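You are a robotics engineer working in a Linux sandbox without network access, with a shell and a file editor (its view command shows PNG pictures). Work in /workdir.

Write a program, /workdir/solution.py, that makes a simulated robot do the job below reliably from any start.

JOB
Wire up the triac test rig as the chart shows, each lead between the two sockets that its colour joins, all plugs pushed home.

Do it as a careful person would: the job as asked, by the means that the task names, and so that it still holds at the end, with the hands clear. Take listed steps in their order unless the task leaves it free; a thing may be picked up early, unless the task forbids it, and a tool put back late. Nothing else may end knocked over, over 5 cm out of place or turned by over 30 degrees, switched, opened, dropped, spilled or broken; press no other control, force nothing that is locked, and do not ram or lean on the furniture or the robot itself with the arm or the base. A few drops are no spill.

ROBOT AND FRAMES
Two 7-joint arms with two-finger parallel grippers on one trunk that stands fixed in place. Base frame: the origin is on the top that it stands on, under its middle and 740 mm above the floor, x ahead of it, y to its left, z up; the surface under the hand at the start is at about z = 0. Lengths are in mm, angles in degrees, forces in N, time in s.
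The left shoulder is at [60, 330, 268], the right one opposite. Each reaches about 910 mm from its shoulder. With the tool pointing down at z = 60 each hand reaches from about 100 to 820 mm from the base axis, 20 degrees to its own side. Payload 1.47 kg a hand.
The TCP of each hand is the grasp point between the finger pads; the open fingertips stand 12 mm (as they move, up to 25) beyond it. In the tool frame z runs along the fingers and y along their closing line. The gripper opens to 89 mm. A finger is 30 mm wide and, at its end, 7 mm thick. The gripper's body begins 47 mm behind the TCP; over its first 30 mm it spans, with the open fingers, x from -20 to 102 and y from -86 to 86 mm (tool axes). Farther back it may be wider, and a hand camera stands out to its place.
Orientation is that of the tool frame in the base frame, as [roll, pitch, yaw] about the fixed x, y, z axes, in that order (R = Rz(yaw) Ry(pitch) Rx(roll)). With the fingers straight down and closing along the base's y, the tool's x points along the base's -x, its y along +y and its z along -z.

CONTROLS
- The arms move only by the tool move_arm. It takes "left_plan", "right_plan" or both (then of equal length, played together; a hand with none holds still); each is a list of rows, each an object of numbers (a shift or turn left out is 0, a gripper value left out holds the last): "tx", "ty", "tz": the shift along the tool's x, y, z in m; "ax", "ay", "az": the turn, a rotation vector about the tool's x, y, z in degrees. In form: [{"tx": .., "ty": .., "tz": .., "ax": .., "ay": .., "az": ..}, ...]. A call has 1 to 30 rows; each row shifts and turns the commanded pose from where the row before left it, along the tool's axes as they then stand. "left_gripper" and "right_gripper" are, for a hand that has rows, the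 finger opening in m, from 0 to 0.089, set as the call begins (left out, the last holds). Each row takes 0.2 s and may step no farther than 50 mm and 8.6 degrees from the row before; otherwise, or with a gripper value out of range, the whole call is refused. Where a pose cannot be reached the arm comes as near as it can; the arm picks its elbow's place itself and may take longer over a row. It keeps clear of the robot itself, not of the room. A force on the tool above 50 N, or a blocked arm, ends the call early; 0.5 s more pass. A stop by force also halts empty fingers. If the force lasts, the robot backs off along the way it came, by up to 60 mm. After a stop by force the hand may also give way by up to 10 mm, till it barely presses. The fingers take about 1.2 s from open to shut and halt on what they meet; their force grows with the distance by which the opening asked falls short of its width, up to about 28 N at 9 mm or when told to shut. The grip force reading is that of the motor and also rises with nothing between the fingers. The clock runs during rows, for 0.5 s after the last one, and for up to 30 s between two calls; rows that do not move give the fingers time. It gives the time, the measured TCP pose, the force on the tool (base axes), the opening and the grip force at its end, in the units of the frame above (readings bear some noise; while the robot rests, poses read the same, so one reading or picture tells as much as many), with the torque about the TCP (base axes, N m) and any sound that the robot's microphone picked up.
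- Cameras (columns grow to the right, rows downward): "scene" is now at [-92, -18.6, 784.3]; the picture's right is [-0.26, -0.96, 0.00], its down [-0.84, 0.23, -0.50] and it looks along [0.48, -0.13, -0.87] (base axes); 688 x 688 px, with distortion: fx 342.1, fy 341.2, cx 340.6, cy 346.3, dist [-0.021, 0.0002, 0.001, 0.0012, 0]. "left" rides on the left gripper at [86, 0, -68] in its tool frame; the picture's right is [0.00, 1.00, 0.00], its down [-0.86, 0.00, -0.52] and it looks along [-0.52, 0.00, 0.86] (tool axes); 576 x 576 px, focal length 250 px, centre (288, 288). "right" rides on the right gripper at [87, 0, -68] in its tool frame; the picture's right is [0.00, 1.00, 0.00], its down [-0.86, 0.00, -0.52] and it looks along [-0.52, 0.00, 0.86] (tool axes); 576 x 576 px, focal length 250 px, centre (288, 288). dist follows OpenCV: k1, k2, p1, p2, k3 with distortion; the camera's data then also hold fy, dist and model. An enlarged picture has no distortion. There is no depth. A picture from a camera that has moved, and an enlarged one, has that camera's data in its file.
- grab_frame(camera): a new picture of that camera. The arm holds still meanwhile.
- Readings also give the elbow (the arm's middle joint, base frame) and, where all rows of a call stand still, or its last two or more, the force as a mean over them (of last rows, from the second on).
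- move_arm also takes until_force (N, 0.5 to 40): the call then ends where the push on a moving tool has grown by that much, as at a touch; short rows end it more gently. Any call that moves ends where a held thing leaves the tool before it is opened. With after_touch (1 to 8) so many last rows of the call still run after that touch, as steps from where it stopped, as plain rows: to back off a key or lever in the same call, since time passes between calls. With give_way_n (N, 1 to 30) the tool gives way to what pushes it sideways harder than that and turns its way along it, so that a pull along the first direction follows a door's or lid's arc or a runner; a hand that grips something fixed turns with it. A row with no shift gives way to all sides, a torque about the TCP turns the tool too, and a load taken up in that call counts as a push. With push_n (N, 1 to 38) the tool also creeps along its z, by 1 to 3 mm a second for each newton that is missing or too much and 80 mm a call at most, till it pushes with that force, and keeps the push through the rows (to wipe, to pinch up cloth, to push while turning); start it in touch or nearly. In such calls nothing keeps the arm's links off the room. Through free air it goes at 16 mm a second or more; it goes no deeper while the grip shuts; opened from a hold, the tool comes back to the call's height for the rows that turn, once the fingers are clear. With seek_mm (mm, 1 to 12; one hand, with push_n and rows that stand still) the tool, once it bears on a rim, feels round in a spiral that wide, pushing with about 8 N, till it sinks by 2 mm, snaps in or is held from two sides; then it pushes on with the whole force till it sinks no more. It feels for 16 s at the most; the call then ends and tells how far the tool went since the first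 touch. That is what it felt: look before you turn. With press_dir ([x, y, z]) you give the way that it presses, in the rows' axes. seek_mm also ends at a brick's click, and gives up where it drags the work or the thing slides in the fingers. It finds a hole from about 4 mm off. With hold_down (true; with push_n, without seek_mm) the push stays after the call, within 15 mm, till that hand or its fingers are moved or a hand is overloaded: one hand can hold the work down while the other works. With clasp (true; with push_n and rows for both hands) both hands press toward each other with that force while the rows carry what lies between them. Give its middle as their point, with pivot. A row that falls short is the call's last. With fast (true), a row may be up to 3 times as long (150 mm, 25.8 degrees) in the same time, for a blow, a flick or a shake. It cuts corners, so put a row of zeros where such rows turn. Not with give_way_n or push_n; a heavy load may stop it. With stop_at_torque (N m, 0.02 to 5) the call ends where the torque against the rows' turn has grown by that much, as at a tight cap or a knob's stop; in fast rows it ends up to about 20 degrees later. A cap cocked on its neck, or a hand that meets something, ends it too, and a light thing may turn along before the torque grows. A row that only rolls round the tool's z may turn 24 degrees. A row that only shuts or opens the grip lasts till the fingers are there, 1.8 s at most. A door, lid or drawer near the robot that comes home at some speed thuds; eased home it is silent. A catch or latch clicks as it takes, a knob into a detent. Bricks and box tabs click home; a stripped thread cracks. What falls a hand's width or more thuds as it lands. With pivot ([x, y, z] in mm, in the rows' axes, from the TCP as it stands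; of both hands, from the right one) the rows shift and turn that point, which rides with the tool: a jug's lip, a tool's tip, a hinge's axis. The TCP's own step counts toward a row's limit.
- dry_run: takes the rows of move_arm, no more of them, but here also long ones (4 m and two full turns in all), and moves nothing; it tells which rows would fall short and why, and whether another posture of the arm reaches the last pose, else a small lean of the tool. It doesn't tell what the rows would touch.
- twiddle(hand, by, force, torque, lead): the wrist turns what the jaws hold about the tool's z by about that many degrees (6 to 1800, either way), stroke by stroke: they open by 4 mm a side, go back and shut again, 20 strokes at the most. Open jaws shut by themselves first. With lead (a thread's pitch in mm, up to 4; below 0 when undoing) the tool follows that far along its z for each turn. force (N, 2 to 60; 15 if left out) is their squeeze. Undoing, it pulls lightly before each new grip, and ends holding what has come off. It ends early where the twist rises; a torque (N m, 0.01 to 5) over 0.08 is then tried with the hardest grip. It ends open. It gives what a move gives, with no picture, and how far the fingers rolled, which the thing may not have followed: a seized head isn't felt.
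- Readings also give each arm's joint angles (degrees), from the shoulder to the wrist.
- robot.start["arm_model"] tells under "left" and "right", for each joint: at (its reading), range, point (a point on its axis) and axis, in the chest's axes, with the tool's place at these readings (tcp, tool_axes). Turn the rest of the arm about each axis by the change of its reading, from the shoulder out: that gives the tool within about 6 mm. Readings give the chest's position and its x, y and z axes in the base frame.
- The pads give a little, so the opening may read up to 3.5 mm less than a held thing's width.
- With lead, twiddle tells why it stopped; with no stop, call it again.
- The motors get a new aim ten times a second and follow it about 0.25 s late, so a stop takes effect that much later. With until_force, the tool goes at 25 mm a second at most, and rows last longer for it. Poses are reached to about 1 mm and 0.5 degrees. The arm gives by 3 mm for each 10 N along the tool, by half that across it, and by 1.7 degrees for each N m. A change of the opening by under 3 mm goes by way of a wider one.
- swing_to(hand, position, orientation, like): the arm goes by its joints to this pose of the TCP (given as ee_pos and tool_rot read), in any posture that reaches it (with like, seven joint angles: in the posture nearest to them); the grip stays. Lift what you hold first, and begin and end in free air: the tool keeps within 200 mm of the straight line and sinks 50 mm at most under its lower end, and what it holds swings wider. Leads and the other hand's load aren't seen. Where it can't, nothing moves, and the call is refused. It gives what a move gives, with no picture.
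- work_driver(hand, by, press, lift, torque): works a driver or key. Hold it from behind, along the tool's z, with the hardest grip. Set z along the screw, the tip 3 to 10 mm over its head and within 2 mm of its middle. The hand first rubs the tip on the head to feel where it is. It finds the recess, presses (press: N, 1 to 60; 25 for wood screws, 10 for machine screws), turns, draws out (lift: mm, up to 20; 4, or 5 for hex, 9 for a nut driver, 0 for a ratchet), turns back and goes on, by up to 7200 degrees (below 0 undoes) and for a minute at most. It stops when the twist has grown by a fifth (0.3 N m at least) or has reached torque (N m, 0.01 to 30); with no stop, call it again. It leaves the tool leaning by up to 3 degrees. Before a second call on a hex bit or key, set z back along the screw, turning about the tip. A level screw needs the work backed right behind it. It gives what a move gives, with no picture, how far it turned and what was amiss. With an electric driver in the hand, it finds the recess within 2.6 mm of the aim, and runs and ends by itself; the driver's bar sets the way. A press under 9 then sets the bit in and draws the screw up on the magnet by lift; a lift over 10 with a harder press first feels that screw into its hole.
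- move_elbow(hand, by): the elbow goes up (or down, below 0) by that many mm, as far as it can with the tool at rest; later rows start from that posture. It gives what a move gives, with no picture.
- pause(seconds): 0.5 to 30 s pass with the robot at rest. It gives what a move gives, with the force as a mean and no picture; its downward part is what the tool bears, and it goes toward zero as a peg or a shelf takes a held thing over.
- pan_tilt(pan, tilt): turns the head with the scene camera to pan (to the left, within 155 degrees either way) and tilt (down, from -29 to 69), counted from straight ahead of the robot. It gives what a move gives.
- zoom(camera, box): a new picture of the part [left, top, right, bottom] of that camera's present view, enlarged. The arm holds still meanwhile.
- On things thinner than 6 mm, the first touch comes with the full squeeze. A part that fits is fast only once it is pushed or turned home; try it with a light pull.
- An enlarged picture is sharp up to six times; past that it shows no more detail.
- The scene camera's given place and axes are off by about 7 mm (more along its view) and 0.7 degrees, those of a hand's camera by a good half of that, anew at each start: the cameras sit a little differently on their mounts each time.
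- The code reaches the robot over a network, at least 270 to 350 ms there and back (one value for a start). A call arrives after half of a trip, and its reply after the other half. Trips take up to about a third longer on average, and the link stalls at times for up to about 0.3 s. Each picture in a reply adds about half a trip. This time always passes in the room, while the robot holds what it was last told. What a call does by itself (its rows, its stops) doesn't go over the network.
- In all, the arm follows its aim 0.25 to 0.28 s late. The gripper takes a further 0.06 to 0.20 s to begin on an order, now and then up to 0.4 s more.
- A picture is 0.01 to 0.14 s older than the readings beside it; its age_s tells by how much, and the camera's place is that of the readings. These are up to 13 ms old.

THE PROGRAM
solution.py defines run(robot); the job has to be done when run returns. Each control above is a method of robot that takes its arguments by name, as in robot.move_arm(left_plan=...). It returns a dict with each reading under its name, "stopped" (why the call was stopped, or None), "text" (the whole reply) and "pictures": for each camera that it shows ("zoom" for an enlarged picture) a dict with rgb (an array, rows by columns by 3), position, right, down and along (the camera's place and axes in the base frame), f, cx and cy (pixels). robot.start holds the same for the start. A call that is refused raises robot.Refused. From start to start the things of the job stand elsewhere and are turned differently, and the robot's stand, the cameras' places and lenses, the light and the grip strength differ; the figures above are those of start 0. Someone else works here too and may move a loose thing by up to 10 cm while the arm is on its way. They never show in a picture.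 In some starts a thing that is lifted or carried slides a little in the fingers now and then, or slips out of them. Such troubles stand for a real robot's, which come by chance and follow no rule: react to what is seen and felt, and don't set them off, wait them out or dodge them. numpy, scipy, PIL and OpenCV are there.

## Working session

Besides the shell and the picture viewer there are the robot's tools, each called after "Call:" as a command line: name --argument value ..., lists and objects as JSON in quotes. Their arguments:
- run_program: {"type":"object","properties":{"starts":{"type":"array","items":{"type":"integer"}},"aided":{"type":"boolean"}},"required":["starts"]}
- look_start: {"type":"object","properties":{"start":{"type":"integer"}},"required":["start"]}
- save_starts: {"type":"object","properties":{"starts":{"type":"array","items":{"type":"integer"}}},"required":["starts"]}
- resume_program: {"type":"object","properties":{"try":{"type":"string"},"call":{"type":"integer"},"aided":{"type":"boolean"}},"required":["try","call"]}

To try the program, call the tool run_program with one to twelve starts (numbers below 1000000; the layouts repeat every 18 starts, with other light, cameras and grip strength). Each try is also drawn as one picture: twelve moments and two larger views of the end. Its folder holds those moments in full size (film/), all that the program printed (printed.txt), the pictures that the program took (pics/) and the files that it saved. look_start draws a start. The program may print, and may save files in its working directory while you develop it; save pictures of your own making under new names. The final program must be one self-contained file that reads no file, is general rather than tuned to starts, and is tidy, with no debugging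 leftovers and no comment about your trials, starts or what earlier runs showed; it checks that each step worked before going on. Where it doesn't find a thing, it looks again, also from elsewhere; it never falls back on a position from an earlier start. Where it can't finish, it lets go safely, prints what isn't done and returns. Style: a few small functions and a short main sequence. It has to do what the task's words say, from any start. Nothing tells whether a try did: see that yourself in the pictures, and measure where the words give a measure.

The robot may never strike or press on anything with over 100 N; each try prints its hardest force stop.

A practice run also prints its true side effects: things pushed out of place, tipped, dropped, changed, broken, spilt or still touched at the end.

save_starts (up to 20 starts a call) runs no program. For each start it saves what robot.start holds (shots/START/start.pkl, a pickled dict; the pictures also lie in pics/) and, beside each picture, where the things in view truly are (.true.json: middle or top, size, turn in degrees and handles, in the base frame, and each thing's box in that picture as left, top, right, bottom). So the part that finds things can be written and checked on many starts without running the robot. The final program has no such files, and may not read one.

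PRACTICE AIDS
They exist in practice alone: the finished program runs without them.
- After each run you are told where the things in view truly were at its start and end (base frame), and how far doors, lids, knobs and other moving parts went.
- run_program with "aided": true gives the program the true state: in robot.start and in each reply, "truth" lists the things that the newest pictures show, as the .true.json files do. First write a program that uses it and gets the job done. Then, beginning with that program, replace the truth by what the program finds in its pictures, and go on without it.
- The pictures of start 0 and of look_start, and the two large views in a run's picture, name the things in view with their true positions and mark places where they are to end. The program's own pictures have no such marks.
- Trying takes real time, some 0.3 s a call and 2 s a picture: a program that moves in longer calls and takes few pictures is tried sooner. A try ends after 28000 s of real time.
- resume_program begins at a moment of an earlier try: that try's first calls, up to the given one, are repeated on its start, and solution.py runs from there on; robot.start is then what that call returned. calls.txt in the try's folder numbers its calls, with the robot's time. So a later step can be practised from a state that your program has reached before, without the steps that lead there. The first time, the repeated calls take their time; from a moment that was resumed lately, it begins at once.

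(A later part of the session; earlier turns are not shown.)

```bash
cd /workdir && cat src/c_view.py src/d_cell.py src/e_plug.py
```

```text
# ---------------------------------------------------------------- pictures

# Hues are log(red / green) and log(blue / green), with the rig's panel taken as white.
HUES = {"red": (0.96, 0.01), "yellow": (0.21, -1.24), "green": (-0.82, -0.51), "blue": (-0.45, 0.64),
        "purple": (0.54, 0.86)}
BLACK_HUE, TABLE_HUE = np.array([-0.02, 0.06]), np.array([-0.15, 0.15])
COLOURS = [*HUES, "black"]


class View:
    """A picture with its camera; fix is the camera's error, as a shift and a turn in its own axes."""

    def __init__(self, picture, fix=np.zeros(6), on_hand=True, white=1.0):
        self.picture, self.on_hand, self.white = picture, on_hand, white
        self.f, self.middle = picture["f"], np.array([picture["cx"], picture["cy"]]) - 0.5
        self.correct(fix)

    def correct(self, fix):
        axes = np.array([self.picture[k] for k in ("right", "down", "along")], float).T
        self.at, self.axes = self.picture["position"] + axes @ fix[:3], axes @ spin(np.radians(fix[3:]))

    def slopes(self, points):
        d = (points - self.at) @ self.axes
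        return d[..., :2] / np.maximum(d[..., 2:], 1.0)

    def sees(self, points):
        """Whether the points are in the picture and clear of the hand's own fingers."""
        slopes = self.slopes(points)
        pixels = slopes * self.f + self.middle
        inside = ((pixels > 1) & (pixels < self.picture["rgb"].shape[0] - 2)).all(-1)
        return inside & (slopes[..., 1] < 0.06) if self.on_hand else inside

    def sample(self, image, points):
        """The image's values at points given as rows by columns by 3."""
        pixels = (self.slopes(points) * self.f + self.middle).astype(np.float32)
        return cv2.remap(image, pixels, None, cv2.INTER_LINEAR, borderMode=cv2.BORDER_REPLICATE)

    def colours(self, points):
        return self.sample(self.picture["rgb"], points).astype(np.float32)

    @cached_property
    def likeness(self):
        """How much each pixel looks like each lead's colour and like the table, from 0 to 1."""
        rgb = cv2.GaussianBlur(self.picture["rgb"].astype(np.float32), (0, 0), 0.9) / self.white + 0.01
        hue = np.log(rgb[..., ::2] / rgb[..., 1:2])
        maps = {"table": ramp(np.linalg.norm(hue - TABLE_HUE, axis=-1), 0.14, 0.07)}
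        tint = hue - TABLE_HUE / 2
        strength = np.linalg.norm(tint, axis=-1)
        for colour, pure in HUES.items():
            pure = pure - TABLE_HUE / 2
            along = tint @ unit(pure)
            maps[colour] = ramp(along / length(pure), 0.25, 0.65) * ramp(along / (strength + 1e-6), 0.82, 0.92)
        bright = rgb.max(-1)
        around = cv2.morphologyEx(bright, cv2.MORPH_CLOSE, np.ones((int(40 * self.f / self.at[2]) | 1,) * 2, np.uint8))
        bluish = np.maximum((hue - BLACK_HUE) @ unit(TABLE_HUE - BLACK_HUE), 0)
        maps["black"] = ramp(bright / around + 1.6 * bluish, 0.7, 0.52) * ramp(strength, 0.33, 0.23)
        return {name: image.astype(np.float32) for name, image in maps.items()}

    def like(self, name, points):
        return self.sample(self.likeness[name], points) * self.sees(points)


def ramp(value, zero, one):
    return np.clip((value - zero) / (one - zero), 0, 1)


def sheet(middle, up, left, half, pitch):
    """Points over a flat patch, laid out like a picture of it."""
    rows, columns = (np.arange(h, -h, -pitch) for h in half)
    return middle + rows[:, None, None] * up + columns[None, :, None] * left


def disc(diameter):
    n = int(diameter) | 1
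    return cv2.getStructuringElement(cv2.MORPH_ELLIPSE, (n, n))


def round_marks(view, points, diameter):
    """The middles of the round dark or coloured marks on a pale flat patch."""
    pitch = length(points[0, 1] - points[0, 0])
    size = diameter / pitch
    grey = cv2.GaussianBlur(view.colours(points).min(-1), (0, 0), 0.6 / pitch)
    paper = cv2.morphologyEx(grey, cv2.MORPH_CLOSE, np.ones((int(size * 1.7) | 1,) * 2, np.uint8))
    ink = ndimage.binary_fill_holes(grey < 0.62 * paper) if diameter < 20 else grey < 0.62 * paper
    ink = cv2.morphologyEx((ink & view.sees(points)).astype(np.uint8), cv2.MORPH_OPEN, disc(size * 0.6))
    _, _, stats, middles = cv2.connectedComponentsWithStats(ink)
    good = (np.abs(np.log(stats[:, 2:4] / size)) < 0.35).all(1)
    down, across = points[1, 0] - points[0, 0], points[0, 1] - points[0, 0]
    return points[0, 0] + middles[good, 1:] * down + middles[good, :1] * across


def two_rows(marks, up, left, pitch):
    """The twelve marks that stand like the sockets, the back row first and from the left; or None."""
    terms = np.array([(1, row, column) for row in (0, 1) for column in range(6)], float)
    best, least = None, 0.08 * pitch
    for first, last in product(marks, marks):
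        step = (last - first) / 5
        if not (0.8 < length(step) / pitch < 1.25 and -step @ left > 0.7 * length(step)):
            continue
        back = np.cross(np.cross(up, left), step)
        chosen = terms @ [first, -1.95 * back, step]
        for _ in range(2):
            found = marks[np.linalg.norm(chosen[:, None] - marks, axis=-1).argmin(1)]
            chosen = terms @ np.linalg.lstsq(terms, found, rcond=None)[0]
        miss = np.linalg.norm(chosen - found, axis=1).max()
        if miss < least and 1.6 < length(found[6] - found[0]) / length(step) < 2.3:
            best, least = found, miss
    return best


# ---------------------------------------------------------------- the work place

PANEL = 48.0
SOCKETS = np.array([(u, v, 0.0) for u in (35, -40) for v in (95, 57, 19, -19, -57, -95)])
CHART_LEAN = 30.0


class Cell:
    """The robot and all that it has learnt about its work place."""

    def __init__(self, robot):
        self.robot, self.reply = robot, robot.start
        self.left, self.right = Arm(self, "left"), Arm(self, "right")
        self.head = robot.start["pictures"]["scene"]
        self.head_fix = np.zeros(6)
        self.wall, self.rig, self.chart = -1e3, None, None
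        self.things, self.plugged = [], {}

    def other(self, arm):
        return self.right if arm is self.left else self.left

    def call(self, name, **arguments):
        try:
            self.reply = {**self.reply, **getattr(self.robot, name)(**arguments)}
        except self.robot.Refused as why:
            raise Setback(f"{name} was refused: {why}") from why
        return self.reply

    def zoom(self, camera, view, size, spot, half):
        ring = spot + half * np.array([turn(Z, angle) @ X for angle in range(0, 360, 30)])
        pixels = np.clip(view.slopes(ring) * view.f + view.middle, 0, size)
        reach = max(np.ptp(pixels, axis=0).max() / 2, size / 12)
        middle = np.clip((pixels.min(0) + pixels.max(0)) / 2, reach, size - reach)
        box = np.rint(np.r_[middle - reach, middle + reach]).astype(int).tolist()
        return self.call("zoom", camera=camera, box=box)["pictures"]["zoom"]

    def head_view(self, spot, half):
        size = self.head["rgb"].shape[0]
        return View(self.zoom("scene", View(self.head), size, spot, half), self.head_fix, on_hand=False)

    def on_rig(self, points):
        return self.rig.at + np.asarray(points, float) @ self.rig.axes.T

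    def socket(self, number):
        return self.on_rig(SOCKETS[number])

    def obstacles(self):
        big = np.full(3, 2000.0)
        boxes = [Box(at, np.eye(3), big) for at in (-2000 * Z, (self.wall - 2000) * Y, 2720 * X)] + POLE + self.things
        if self.rig:
            parts = [((0, 0, -24), (106, 121, 24)), ((90, 0, 0), (16, 121, 13)), ((-82, -38, 0), (14, 24, 13))]
            parts += [(SOCKETS[number] + 18 * Z, (6.5, 6.5, 19)) for number in self.plugged]
            boxes += [Box(self.on_rig(at), self.rig.axes, np.array(half)) for at, half in parts]
        return boxes + [self.chart] * bool(self.chart)


def find_wall(view):
    """Where the table ends at the wall on the right: the sharpest step from bluish to pale."""
    points = sheet(np.array([350.0, -600, 0]), X, Y, (250, 230), 2.0)
    colours = view.colours(points) + 4
    blueness = np.ma.array(np.log(colours[..., 2] / colours[..., 0]), mask=~view.sees(points))
    profile = np.ma.median(blueness, 0)
    steps = np.ma.convolve(profile, np.repeat([-1.0, 1.0], 8), "same")
    return points[0, 10 + steps[10:-10].argmax(), 1]


def see_sockets(view, middle, half, pitch):
    points = sheet(middle, X, Y, half, pitch)
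    return two_rows(round_marks(view, points, 17.5), X, Y, 38.0)


def rig_pose(sockets):
    left = (SOCKETS[:, 1] @ sockets) * [1, 1, 0]
    axes = turn(Z, np.degrees(np.arctan2(-left[0], left[1])))
    return Pose(sockets.mean(0) - axes @ SOCKETS.mean(0), axes)


def calibrate(sightings, rig, rig_known):
    """Fit a camera's error, and the rig's pose unless it is known, to (view, sockets seen) pairs."""
    seen = [view.slopes(sockets) for view, sockets in sightings]

    def moved(p):
        return Pose(rig.at + np.r_[p[6:8], 0], rig.axes @ turn(Z, p[8]))

    def misses(p):
        at, axes = moved(p)
        for view, _ in sightings:
            view.correct(p[:6])
        rays = [(view.slopes(at + SOCKETS @ axes.T) - s).ravel() / 0.001 for (view, _), s in zip(sightings, seen)]
        return np.concatenate(rays + [p[:6] / [5, 5, 12, 0.6, 0.6, 0.6], p[6:] / (0.001 if rig_known else 50)])

    fit = least_squares(misses, np.zeros(9))
    return fit.x[:6], moved(fit.x), float(np.sqrt(np.mean(misses(fit.x)[:-9] ** 2)))


# ---------------------------------------------------------------- plugs

# A plug's pose: the middle of its body, x along the pin, y level.
SHOULDER_X, TIP_X = 14.0, 30.0
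# Body, relief and the start of the cable as rounded boxes: middle, half sizes, rounding.
PLUG_PARTS = [(0.3 * X, np.array([11.5, 4, 4]), 2.0), (-14 * X, 1.5 * X, 3.1), (-19 * X, 2 * X, 2.3), (-24 * X, 3 * X, 1.7)]


def plug_pose(p):
    """From x, y, z, heading and dip."""
    return Pose(np.array(p[:3], float), turn(Z, p[3]) @ turn(Y, p[4]))


def plug_template(heading):
    """Weights that answer to a plug's body with its cable behind it and nothing in front or beside it."""
    along, across = np.moveaxis((sheet(np.zeros(3), X, Y, (33, 33), 1.5) @ turn(Z, heading))[..., :2], -1, 0)
    across = np.abs(across)
    zones = [(1.0, (np.abs(along) < 13) & (across < 5)), (0.25, (np.abs(along + 21) < 6) & (across < 2.2)),
             (-0.4, (np.abs(along) < 14) & (np.abs(across - 12) < 2.5)), (-0.4, (np.abs(along - 22) < 4) & (across < 6)),
             (-0.3, (np.abs(along + 24) < 4) & (np.abs(across - 8) < 2.5))]
    return sum(weight * zone / zone.sum() for weight, zone in zones).astype(np.float32)


HEADINGS = np.arange(0, 360, 12)
TEMPLATES = [plug_template(heading) for heading in HEADINGS]


def plug_spots(view, colour, spot, half):
    """Places and headings, at the height of a plug on the table, where the view shows something like a plug."""
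    points = sheet(spot * [1, 1, 0] + 6 * Z, X, Y, (half, half), 1.5)
    image = view.like(colour, points).astype(np.float32)
    scores = np.array([cv2.filter2D(image, -1, t, borderType=cv2.BORDER_CONSTANT) for t in TEMPLATES])
    best = scores.max(0)
    peaks = np.argwhere((best > 0.72) & (best == ndimage.maximum_filter(best, 11)))
    peaks = sorted(peaks.tolist(), key=lambda peak: -best[tuple(peak)])[:8]
    return [(points[r, c], HEADINGS[scores[:, r, c].argmax()]) for r, c in peaks]


def outside(plug, origin, rays):
    """How far each ray passes from the plug; below zero it hits it."""
    d = rays @ plug.axes
    j, k = [1, 2, 0], [2, 0, 1]
    width = np.hypot(d[:, j], d[:, k]) + 1e-9
    nearest = 1e3
    for middle, half, rounding in PLUG_PARTS:
        o = (origin - plug.at) @ plug.axes - middle
        miss = np.abs(o[j] * d[:, k] - o[k] * d[:, j]) - half[j] * np.abs(d[:, k]) - half[k] * np.abs(d[:, j])
        nearest = np.minimum(nearest, (miss / width).max(1) - rounding)
    return nearest


class Outline:
    """What some views show of one colour round a place, to be matched by a plug's outline."""

    def __init__(self, views, colour, plug):
        self.sights = []
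        for view in views:
            ray = unit(plug.at - view.at)
            side = unit(np.cross(ray, view.axes[:, 1]))
            points = sheet(plug.at, side, np.cross(ray, side), (36, 36), 0.8)
            rays = unit(points - view.at)
            hidden = np.max([view.like(other, points) for other in HUES if other != colour], 0) > 0.5
            near = outside(plug, view.at, rays.reshape(-1, 3)).reshape(hidden.shape) < 8
            used = view.sees(points) & ~hidden & near
            self.sights.append((view.at, rays[used], view.like(colour, points)[used]))

    def misses(self, p, soft=0.4):
        """p holds x, y, z, heading, dip, and how far the colour spreads beyond the true edge."""
        plug = plug_pose(p)
        return np.concatenate([expit((p[5] - outside(plug, origin, rays)) / soft) - seen
                               for origin, rays, seen in self.sights] + [[(p[5] - 0.5) * 3]])

    def fit(self, p, free, soft=0.4):
        """p with those numbers adjusted that free lists."""
        def filled(values):
            return np.array([values[free.index(k)] if k in free else p[k] for k in range(6)], float)

        fit = least_squares(lambda values: self.misses(filled(values), soft), np.array(p, float)[free],
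                            x_scale=np.array([1, 1, 1, 3, 3, 0.3])[free], max_nfev=10, ftol=2e-3)
        return filled(fit.x)

    def match(self, p):
        """In the worst view: the colour's share inside the outline less its share just outside."""
        shares = []
        for origin, rays, seen in self.sights:
            gap = outside(plug_pose(p), origin, rays) - p[5]
            inner, rim = gap < -0.7, (gap > 1) & (gap < 4)
            shares.append(seen[inner].sum() / max(inner.sum(), 420) - seen[rim].sum() / max(rim.sum(), 1))
        return min(shares)


def measure_plug(views, colour, at, heading):
    """Fit a plug to two views, from where the first one shows it. Gives its numbers and the outline."""
    ray = (views[0].at - at) / (views[0].at - at)[2]
    places = [at + ray * height for height in range(0, 90, 3)]
    inner = sheet(np.zeros(3), turn(Z, heading) @ X, turn(Z, heading) @ Y, (13, 5), 2.0)
    at = max(places, key=lambda place: views[1].like(colour, place + inner).mean() - place[2] / 500)
    p = [*at, heading, 0, 0.5]
    outline = Outline(views, colour, plug_pose(p))
    p = outline.fit(outline.fit(p, [0, 1, 2, 3], 1.0), [0, 1, 2, 3, 4, 5])
    return p, outline
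```

```bash
cd /workdir && cat dev/survey.py dev/lib.py 2>/dev/null
```

```text
import pickle
np.set_printoptions(precision=1,suppress=True,linewidth=150)
DATA={}
def keep(name,view,cell):
    DATA[name]=(view.picture,{k:v for k,v in cell.reply.items() if k not in('pictures','arm_model')})
    return view
def run(robot):
    cell=Cell(robot); L,R=cell.left,cell.right
    call=cell.call
    def logged(name,**kw):
        r=call(name,**kw)
        if name=='swing_to':
            a=L if kw['hand']=='left' else R
            if np.abs(a.joints-kw['like'])[[1,3,5]].max()>3 or r['stopped']: print(kw['hand'],'swing',r['time_s'],'dq',a.joints-kw['like'],'dp',a.pose.at-kw['position'],r['stopped'])
        return r
    cell.call=logged
    try:
        cell.wall=find_wall(View(robot.start['pictures']['right']))+10
        print('wall',cell.wall)
        cell.call('move_arm',left_plan=[{}],right_plan=[{}],left_gripper=OPEN/1000,right_gripper=OPEN/1000)
        L.rest(); R.rest()
        v=keep('head',cell.head_view(np.array([500.,-120,80]),380),cell)
        keep('head_all',View(cell.call('grab_frame',camera='scene')['pictures']['scene']),cell)
        s=see_sockets(v,np.array([380.,-160,PANEL]),(220,320),1.0)
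        cell.rig=rig_pose(s); print('rig',cell.rig.at)
        cell.chart=Box(cell.rig.at*Y+[470+75+30*.866,40,130-15],turn(Y,30),np.array([30,330,170]))
        sight=[]
        for k,(d,yaw,lean) in enumerate([(330,0,0),(190,0,5),(300,90,10)]):
            L.look_from(cell.rig.at,d,(yaw,yaw+20),(lean,lean+10)); L.play([{}])
            v=keep('cal%d'%k,L.snap(cell.rig.at,130),cell)
            s=see_sockets(v,cell.rig.at,(110,150),0.5)
            if s is not None: sight.append((v,s))
        L.camera_fix,cell.rig,rms=calibrate(sight,cell.rig,False); print(len(sight),L.camera_fix,cell.rig.at,rms)
        for k,(spot,d,lean) in enumerate([((280,120,0),380,0),((280,120,0),300,25)]):
            spot=np.array(spot,float)
            L.look_from(spot,d,(0,30),(lean,)); L.play([{}])
            keep('left%d'%k,L.snap(),cell); keep('leftz%d'%k,L.snap(spot,190),cell)
        L.rest()
        R.look_from(cell.rig.at,200); R.play([{}])
        v=keep('calr',R.snap(cell.rig.at,130),cell)
        s=see_sockets(v,cell.rig.at,(110,150),0.5)
        R.camera_fix,_,rms=calibrate([(v,s)],cell.rig,True); print(R.camera_fix,rms)
        for k,(d,leans) in enumerate([(380,(0,10)),(300,(25,35))]):
            spot=np.array([280,cell.wall+150,0],float)
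            R.look_from(spot,d,(0,-20,20,40),leans); R.play([{}])
            keep('right%d'%k,R.snap(),cell); keep('rightz%d'%k,R.snap(spot,170),cell)
    except Exception as e:
        import traceback; traceback.print_exc()
    pickle.dump(DATA,open('data.pkl','wb'))
import sys,time,glob,pickle; sys.path.insert(0,'/workdir/dev')
exec(''.join(open(f).read() for f in sorted(glob.glob('/workdir/src/*.py'))))
np.set_printoptions(precision=1,suppress=True,linewidth=170)
def load(f): return pickle.load(open(f,'rb'))
def tile(ims,cols,out='/tmp/a.png',size=None):
    ims=[np.clip(i,0,255).astype(np.uint8) for i in ims]; ims=[np.dstack([i]*3) if i.ndim==2 else i for i in ims]
    if size: ims=[cv2.resize(i,None,fx=size/max(i.shape[:2]),fy=size/max(i.shape[:2]),interpolation=cv2.INTER_AREA) for i in ims]
    h=max(i.shape[0] for i in ims); w=max(i.shape[1] for i in ims)
    ims=[np.pad(i,((0,h-i.shape[0]),(0,w-i.shape[1]),(0,0))) for i in ims]
    while len(ims)%cols: ims.append(np.zeros_like(ims[0]))
    cv2.imwrite(out,np.vstack([np.hstack(ims[i:i+cols]) for i in range(0,len(ims),cols)])[...,::-1])
def data(s): return load(f'/workdir/runs/{"012" if s<9 else "013"}_start{s}/data.pkl')
def calibrated(s):
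    D=data(s); hv=View(D['head'][0],on_hand=False)
    hs=see_sockets(hv,np.array([380.,-160,PANEL]),(220,320),1.0); rig=rig_pose(hs)
    S=[(v,see_sockets(v,rig.at,(110,150),.5)) for v in (View(D['cal%d'%k][0]) for k in range(3))]
    lf,rig,_=calibrate(S,rig,False)
    hf,_,_=calibrate([(hv,hs)],rig,True)
    v=View(D['calr'][0]); rf,_,_=calibrate([(v,see_sockets(v,rig.at,(110,150),.5))],rig,True)
    V={k:View(p,hf if k.startswith('head') else rf if k.startswith(('right','calr')) else lf,not k.startswith('head')) for k,(p,_) in D.items()}
    W={c:np.median(V[c].colours(sheet(rig.at,X,Y,(60,100),4)),(0,1)) for c in('cal0','calr','head')}
    for k,v in V.items(): v.white=W['head' if k.startswith('head') else 'calr' if k.startswith(('right','calr')) else 'cal0']
    return D,V,rig,(lf,rf,hf)
def true_plugs(s):
    import json
    T={}
    D=data(s); lists=[r.get('truth',[]) for _,r in D.values()]+[json.load(open(f'/workdir/shots/{s}/pics/000_{c}.true.json'))['things'] for c in('scene','left','right')]
    for l in lists:
        for t in l:
            if t['name'].endswith(' plug'):
                a=np.radians(t['yaw']+270); T[tuple(np.round(np.array(t['centre'])[:2]/6))]=(t['name'].split()[0],np.array(t['centre']),np.array([np.cos(a),np.sin(a),0]),t['tilt'])
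    return list(T.values())
```

View /workdir/start0/pics/000_scene.png

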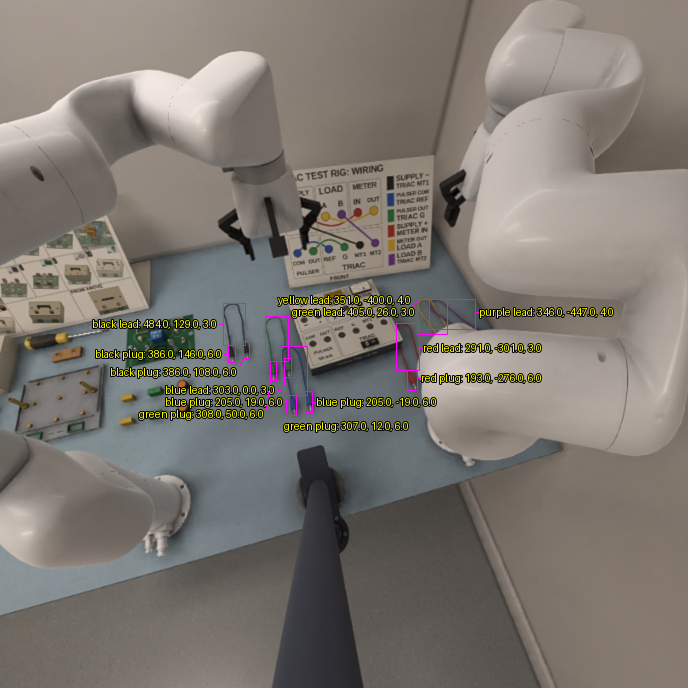

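```bash
cd /workdir && cat dev/layouts.py dev/t_plug.py dev/t_chart.py dev/base.py dev/e6.py; ls /tmp/*.png
```

```text
import json,numpy as np,cv2
COL=dict(black=(20,20,20),blue=(220,80,20),green=(30,160,30),red=(30,30,220),yellow=(0,200,230),purple=(180,40,150))
ims=[]
for s in range(18):
    seen={}
    for c in ['scene','left','right']:
        for t in json.load(open(f'shots/{s}/pics/000_{c}.true.json'))['things']:
            seen[(t['name'],tuple(t['centre']))]=t
    im=np.full((400,560,3),255,np.uint8)
    P=lambda p:(int(200-p[1]*.5),int(380-p[0]*.5))
    for y in(330,-330): cv2.circle(im,P((60,y)),30,(150,150,150),-1)
    cv2.circle(im,P((0,0)),20,(90,90,90),-1)
    for (n,c),t in seen.items():
        w=n.split()
        if w[0] in COL and w[-1]=='plug':
            a=np.radians(t['yaw']+270); d=np.array([np.cos(a),np.sin(a)]); c=np.array(c[:2])
            cv2.line(im,P(c-d*26),P(c+d*10),COL[w[0]],5); cv2.line(im,P(c),P(c+d*26),(0,0,0),1)
        elif w[0] in COL and w[-1]=='lead':
            cv2.polylines(im,[np.array([P(q) for q in t['corners']])],True,COL[w[0]],1)
        elif 'size' in t and 'yaw' in t:
            a=np.radians(t['yaw']); u=np.array([np.cos(a),np.sin(a)]); v=np.array([-u[1],u[0]]); c=np.array(c[:2])
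            cv2.polylines(im,[np.array([P(c+u*t['size'][0]/2*i+v*t['size'][1]/2*j) for i,j in((1,1),(1,-1),(-1,-1),(-1,1))])],True,(100,100,100),1)
            cv2.putText(im,n[:10],P(c),0,.3,(0,0,0))
    cv2.putText(im,str(s),(5,20),0,.7,(0,0,255)); cv2.rectangle(im,(0,0),(559,399),(0,0,0))
    ims.append(im)
for k in range(2):
    cv2.imwrite(f'/tmp/lay{k}.png',np.vstack([np.hstack(ims[k*9+i*3:k*9+i*3+3]) for i in range(3)]))
exec(open('/workdir/dev/lib.py').read())
E={}
for s in eval(sys.argv[1]):
    D,V,rig,fx=calibrated(s); T=true_plugs(s)
    for side,spot,cols in(('left',np.array([280,120,0.]),("black","blue","green")),('right',np.array([280,-380,0.]),("red","yellow","purple"))):
        vs=[V[side+'z0'],V[side+'z1']]
        for c in cols:
            t0=time.time(); got=[]
            for at,h in plug_spots(vs[0],c,spot,260):
                p,o=measure_plug(vs,c,at,h); m=o.match(p); P=plug_pose(p)
                if not all(v.sees(P.at+np.array([[-25,0,0],[25,0,0]])@P.axes.T).all() for v in vs): continue
                t=[t for t in T if t[0]==c and length(t[1]-P.at)<14]
                if t:
                    _,tc,d,tilt=t[0]; e=P.at+4*P.axes[:,0]-tc; got.append(tuple(tc))
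                    pf=o.fit([p[0],p[1],6,p[3],0,p[5]],[0,1,3,5]); ef=plug_pose(pf).at+4*P.axes[:,0]-tc; r=[e@d,e@np.cross(Z,d),e[2],(p[3]-np.degrees(np.arctan2(d[1],d[0]))+180)%360-180,p[4],m,p[5],ef@d,np.sum(o.misses(pf)**2)-np.sum(o.misses(p)**2)]; E.setdefault(c,[]).append(r)
                    if abs(r[3])>8 or m<.75: print(s,c,tc,np.round(r,2).tolist(),tilt)
                elif c=='purple' and m>.7: E.setdefault(c,[]).append([0,0,p[2]-6,0,p[4],m])
                elif m>.72: print(s,c,'FALSE',p,round(m,2))
            for t in T:
                if t[0]==c and tuple(t[1]) not in got and all(v.sees(t[1]+np.outer([-32,25],t[2])).all() for v in vs): print(s,'MISSED',t[:2])
np.set_printoptions(precision=2)
for c,e in E.items(): print(c,len(e),np.mean(e,0),np.std(e,0))
exec(open('/workdir/dev/lib.py').read())
ims=[]
for s in range(18):
    D,V,rig,fx=calibrated(s)
    up=turn(Y,30)@Z; P=sheet(np.array([590,-100.,117]),up,Y,(260,400),1.5)
    d=two_rows(round_marks(V['head'],P,24),up,Y,45)
    if s in(1,15): ims.append(V['head'].colours(P))
    if d is None: print(s,'none'); continue
    v2=V['left0']; v2.on_hand=False; m=round_marks(v2,P,24)
    h=V['head']; T=[]
    for k,x in enumerate(d):
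        a=unit(x-h.at); best=None
        for y in m:
            b=unit(y-v2.at); t=np.linalg.lstsq(np.c_[a,-b],v2.at-h.at,rcond=None)[0]; e=length(h.at+a*t[0]-v2.at-b*t[1])
            if e<3 and length(h.at+a*t[0]-x)<50: T.append(np.r_[k,h.at+a*t[0]])
    T=np.array(T); 
    if len(T)>5:
        A=np.c_[np.ones(len(T)),T[:,0]//6,T[:,0]%6]; c=np.linalg.lstsq(A,T[:,1:],rcond=None)[0]
        print(s,len(T),c[0],c[1],c[2],'lean %.1f'%np.degrees(np.arctan2(np.hypot(*c[1][:2]),-c[1][2])),np.abs(A@c-T[:,1:]).max().round(1),fx[2])
tile(ims,2)
import numpy as np, cv2, pickle, time
from scipy.spatial.transform import Rotation as Rot
np.set_printoptions(precision=2, suppress=True, linewidth=160)
def unit(v):
    v=np.asarray(v,float); return v/np.linalg.norm(v)
def rpy(a): return Rot.from_euler('xyz',a,degrees=True).as_matrix()
def torpy(R): return Rot.from_matrix(R).as_euler('xyz',degrees=True)
def rot(axis,deg): return Rot.from_rotvec(unit(axis)*np.radians(deg)).as_matrix()
DOWN=np.diag([-1.,1,-1])
class Bot:
    def __init__(s,robot): s.r=robot; s.last=robot.start; s.cams=robot.start.get("pictures",{})
    def pose(s,h): return np.array(s.last[h+'_ee_pos'],float), rpy(s.last[h+'_tool_rot'])
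    def rows(s,h,way,step=40,turn=8):
        p,R=s.pose(h); out=[]
        for q,S in way:
            q=np.asarray(q,float)
            rv=Rot.from_matrix(R.T@S).as_rotvec()
            n=max(1,int(np.ceil(max(np.linalg.norm(q-p)/step,np.degrees(np.linalg.norm(rv))/turn))))
            d=(q-p)/n; dR=Rot.from_rotvec(rv/n).as_matrix()
            for i in range(n):
                t=R.T@d/1000; a=np.degrees(rv/n)
                out.append(dict(tx=t[0],ty=t[1],tz=t[2],ax=a[0],ay=a[1],az=a[2])); R=R@dR
            p=q;R=S
        return [{k:float(v) for k,v in r.items()} for r in out]
    def call(s,name,**kw):
        t=time.time()
        r=getattr(s.r,name)(**kw)
        if 'left_ee_pos' in r: s.last=r
        return r
    def go(s,h,way,grip=None,step=40,turn=8,**kw):
        rows=s.rows(h,way,step,turn)
        if grip is not None: kw[h+'_gripper']=grip/1000
        for i in range(0,len(rows),30):
            r=s.call('move_arm',**{h+'_plan':rows[i:i+30]},**kw)
            if r['stopped']: print('STOP',r['stopped']); break
        p,R=s.pose(h)
        print(h,'at',p,'err',p-way[-1][0],'%.2f'%np.degrees(Rot.from_matrix(R.T@way[-1][1]).magnitude()),'F',r[h+'_wrist_force'],'open',r[h+'_opening'],'q',r[h+'_joint angles'],'t',r['time_s'])
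        return r
    def grip(s,h,w,n=1):
        r=s.call('move_arm',**{h+'_plan':[{}]*n,h+'_gripper':w/1000}); print('grip',r[h+'_opening'],r[h+'_gripper_force'],r[h+'_wrist_force']); return r
    def snap(s,cam,name,box=None):
        r=s.call('grab_frame',camera=cam) if box is None else s.call('zoom',camera=cam,box=box)
        p=r['pictures'][cam if box is None else 'zoom']
        cv2.imwrite(name+'.png',p['rgb'][...,::-1])
        pickle.dump((p,{k:v for k,v in s.last.items() if k!='pictures'}),open(name+'.pkl','wb'))
        return p
CAM=np.array([86.,0,-68])
def campose(c,yaw=0,lean=0):
    R=rot([0,0,1],yaw)@rot([0,1,0],31+lean)@DOWN
    return np.asarray(c,float)-R@CAM,R
Z=np.array([0,0,1.])
def grasp_R(p,alpha):
    a=np.radians(alpha); z=np.cos(a)*p-np.sin(a)*Z; x=np.sin(a)*p+np.cos(a)*Z
    return np.array([x,np.cross(z,x),z]).T
def look_at(c,target,up):
    a=unit(np.array(target,float)-c); d=np.array(up,float); d=unit(d-a*(d@a)); r=np.cross(d,a)
    Rc=np.array([r,d,a]).T
    Tc=np.array([[0,1,0],[-.8567,0,-.5157],[-.5157,0,.8567]]).T
    R=Rc@Tc.T
    return np.array(c,float)-R@CAM,R
def truth(b,name):
    for t in b.last.get('truth',[]):
        if name in t['name']: print('   ',{k:v for k,v in t.items() if k not in('box','size')})
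def zoomat(b,cam,name,X,half):
    p=b.cams[cam] if cam=='scene' else None
    if p is None:
        o,R=b.pose(cam); Tc=np.array([[0,1,0],[-.8567,0,-.5157],[-.5157,0,.8567]])@R.T
        p=dict(position=o+R@CAM,right=Tc[0],down=Tc[1],along=Tc[2],f=250,cx=288,cy=288)
    d=np.array(X,float)-p['position']; u=p['f']*(d@p['right'])/(d@p['along'])+p['cx']; v=p['f']*(d@p['down'])/(d@p['along'])+p['cy']
    n=688 if cam=='scene' else 576
    u=min(max(u,half),n-half); v=min(max(v,half),n-half)
    return b.snap(cam,name,[int(u-half),int(v-half),int(u+half),int(v+half)])
def run(robot):
    b=Bot(robot)
    o,R=b.pose('left'); S=np.array([408.5,-55,48]); o=np.array([386.6,-57.3,110.2-16])
    def show(r): print('   ',np.array(r['left_ee_pos'])-o,r['left_wrist_force'],r['left_opening'],r['time_s'],[l for l in r['text'].split('\n')[19:] if not l.startswith(('chest','head','left joints'))])
    def plug():
        b.snap('left','x'); print('   ',[(t['centre'],t['tilt']) for t in b.last['truth'] if t['name']=='black plug' and t['centre'][2]>30])
    import io,contextlib
    def go(*a,**k):
        with contextlib.redirect_stdout(io.StringIO()): return b.go('left',*a,**k)
    for off in ([0,1.5,0],[2.5,0,0],[0,-3.5,0]):
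        print(off)
        go([(o+off+Z*4,R)]); show(go([(o+off+Z*3,R)]))
        show(go([(o+off-Z*8,R)],step=3,until_force=4))
        plug()
        go([(b.pose('left')[0]*[1,1,0]+Z*(o[2]+5),R)])
    for off in ([0,3.5,0],[-4,0,0]):
        print('seek',off)
        go([(o+off+Z*4,R)]); show(go([(o+off+Z*2,R)]))
        show(b.call('move_arm',left_plan=[{},{}],push_n=16,seek_mm=6,press_dir=[float(x) for x in R.T@-Z]))
        plug()
        go([(b.pose('left')[0]*[1,1,0]+Z*(o[2]+6),R)],step=5)
        plug()
/tmp/a.png
/tmp/b.png
/tmp/lay0.png
/tmp/lay1.png
/tmp/m.png
/tmp/m0.png
/tmp/m1.png
/tmp/m2.png
```

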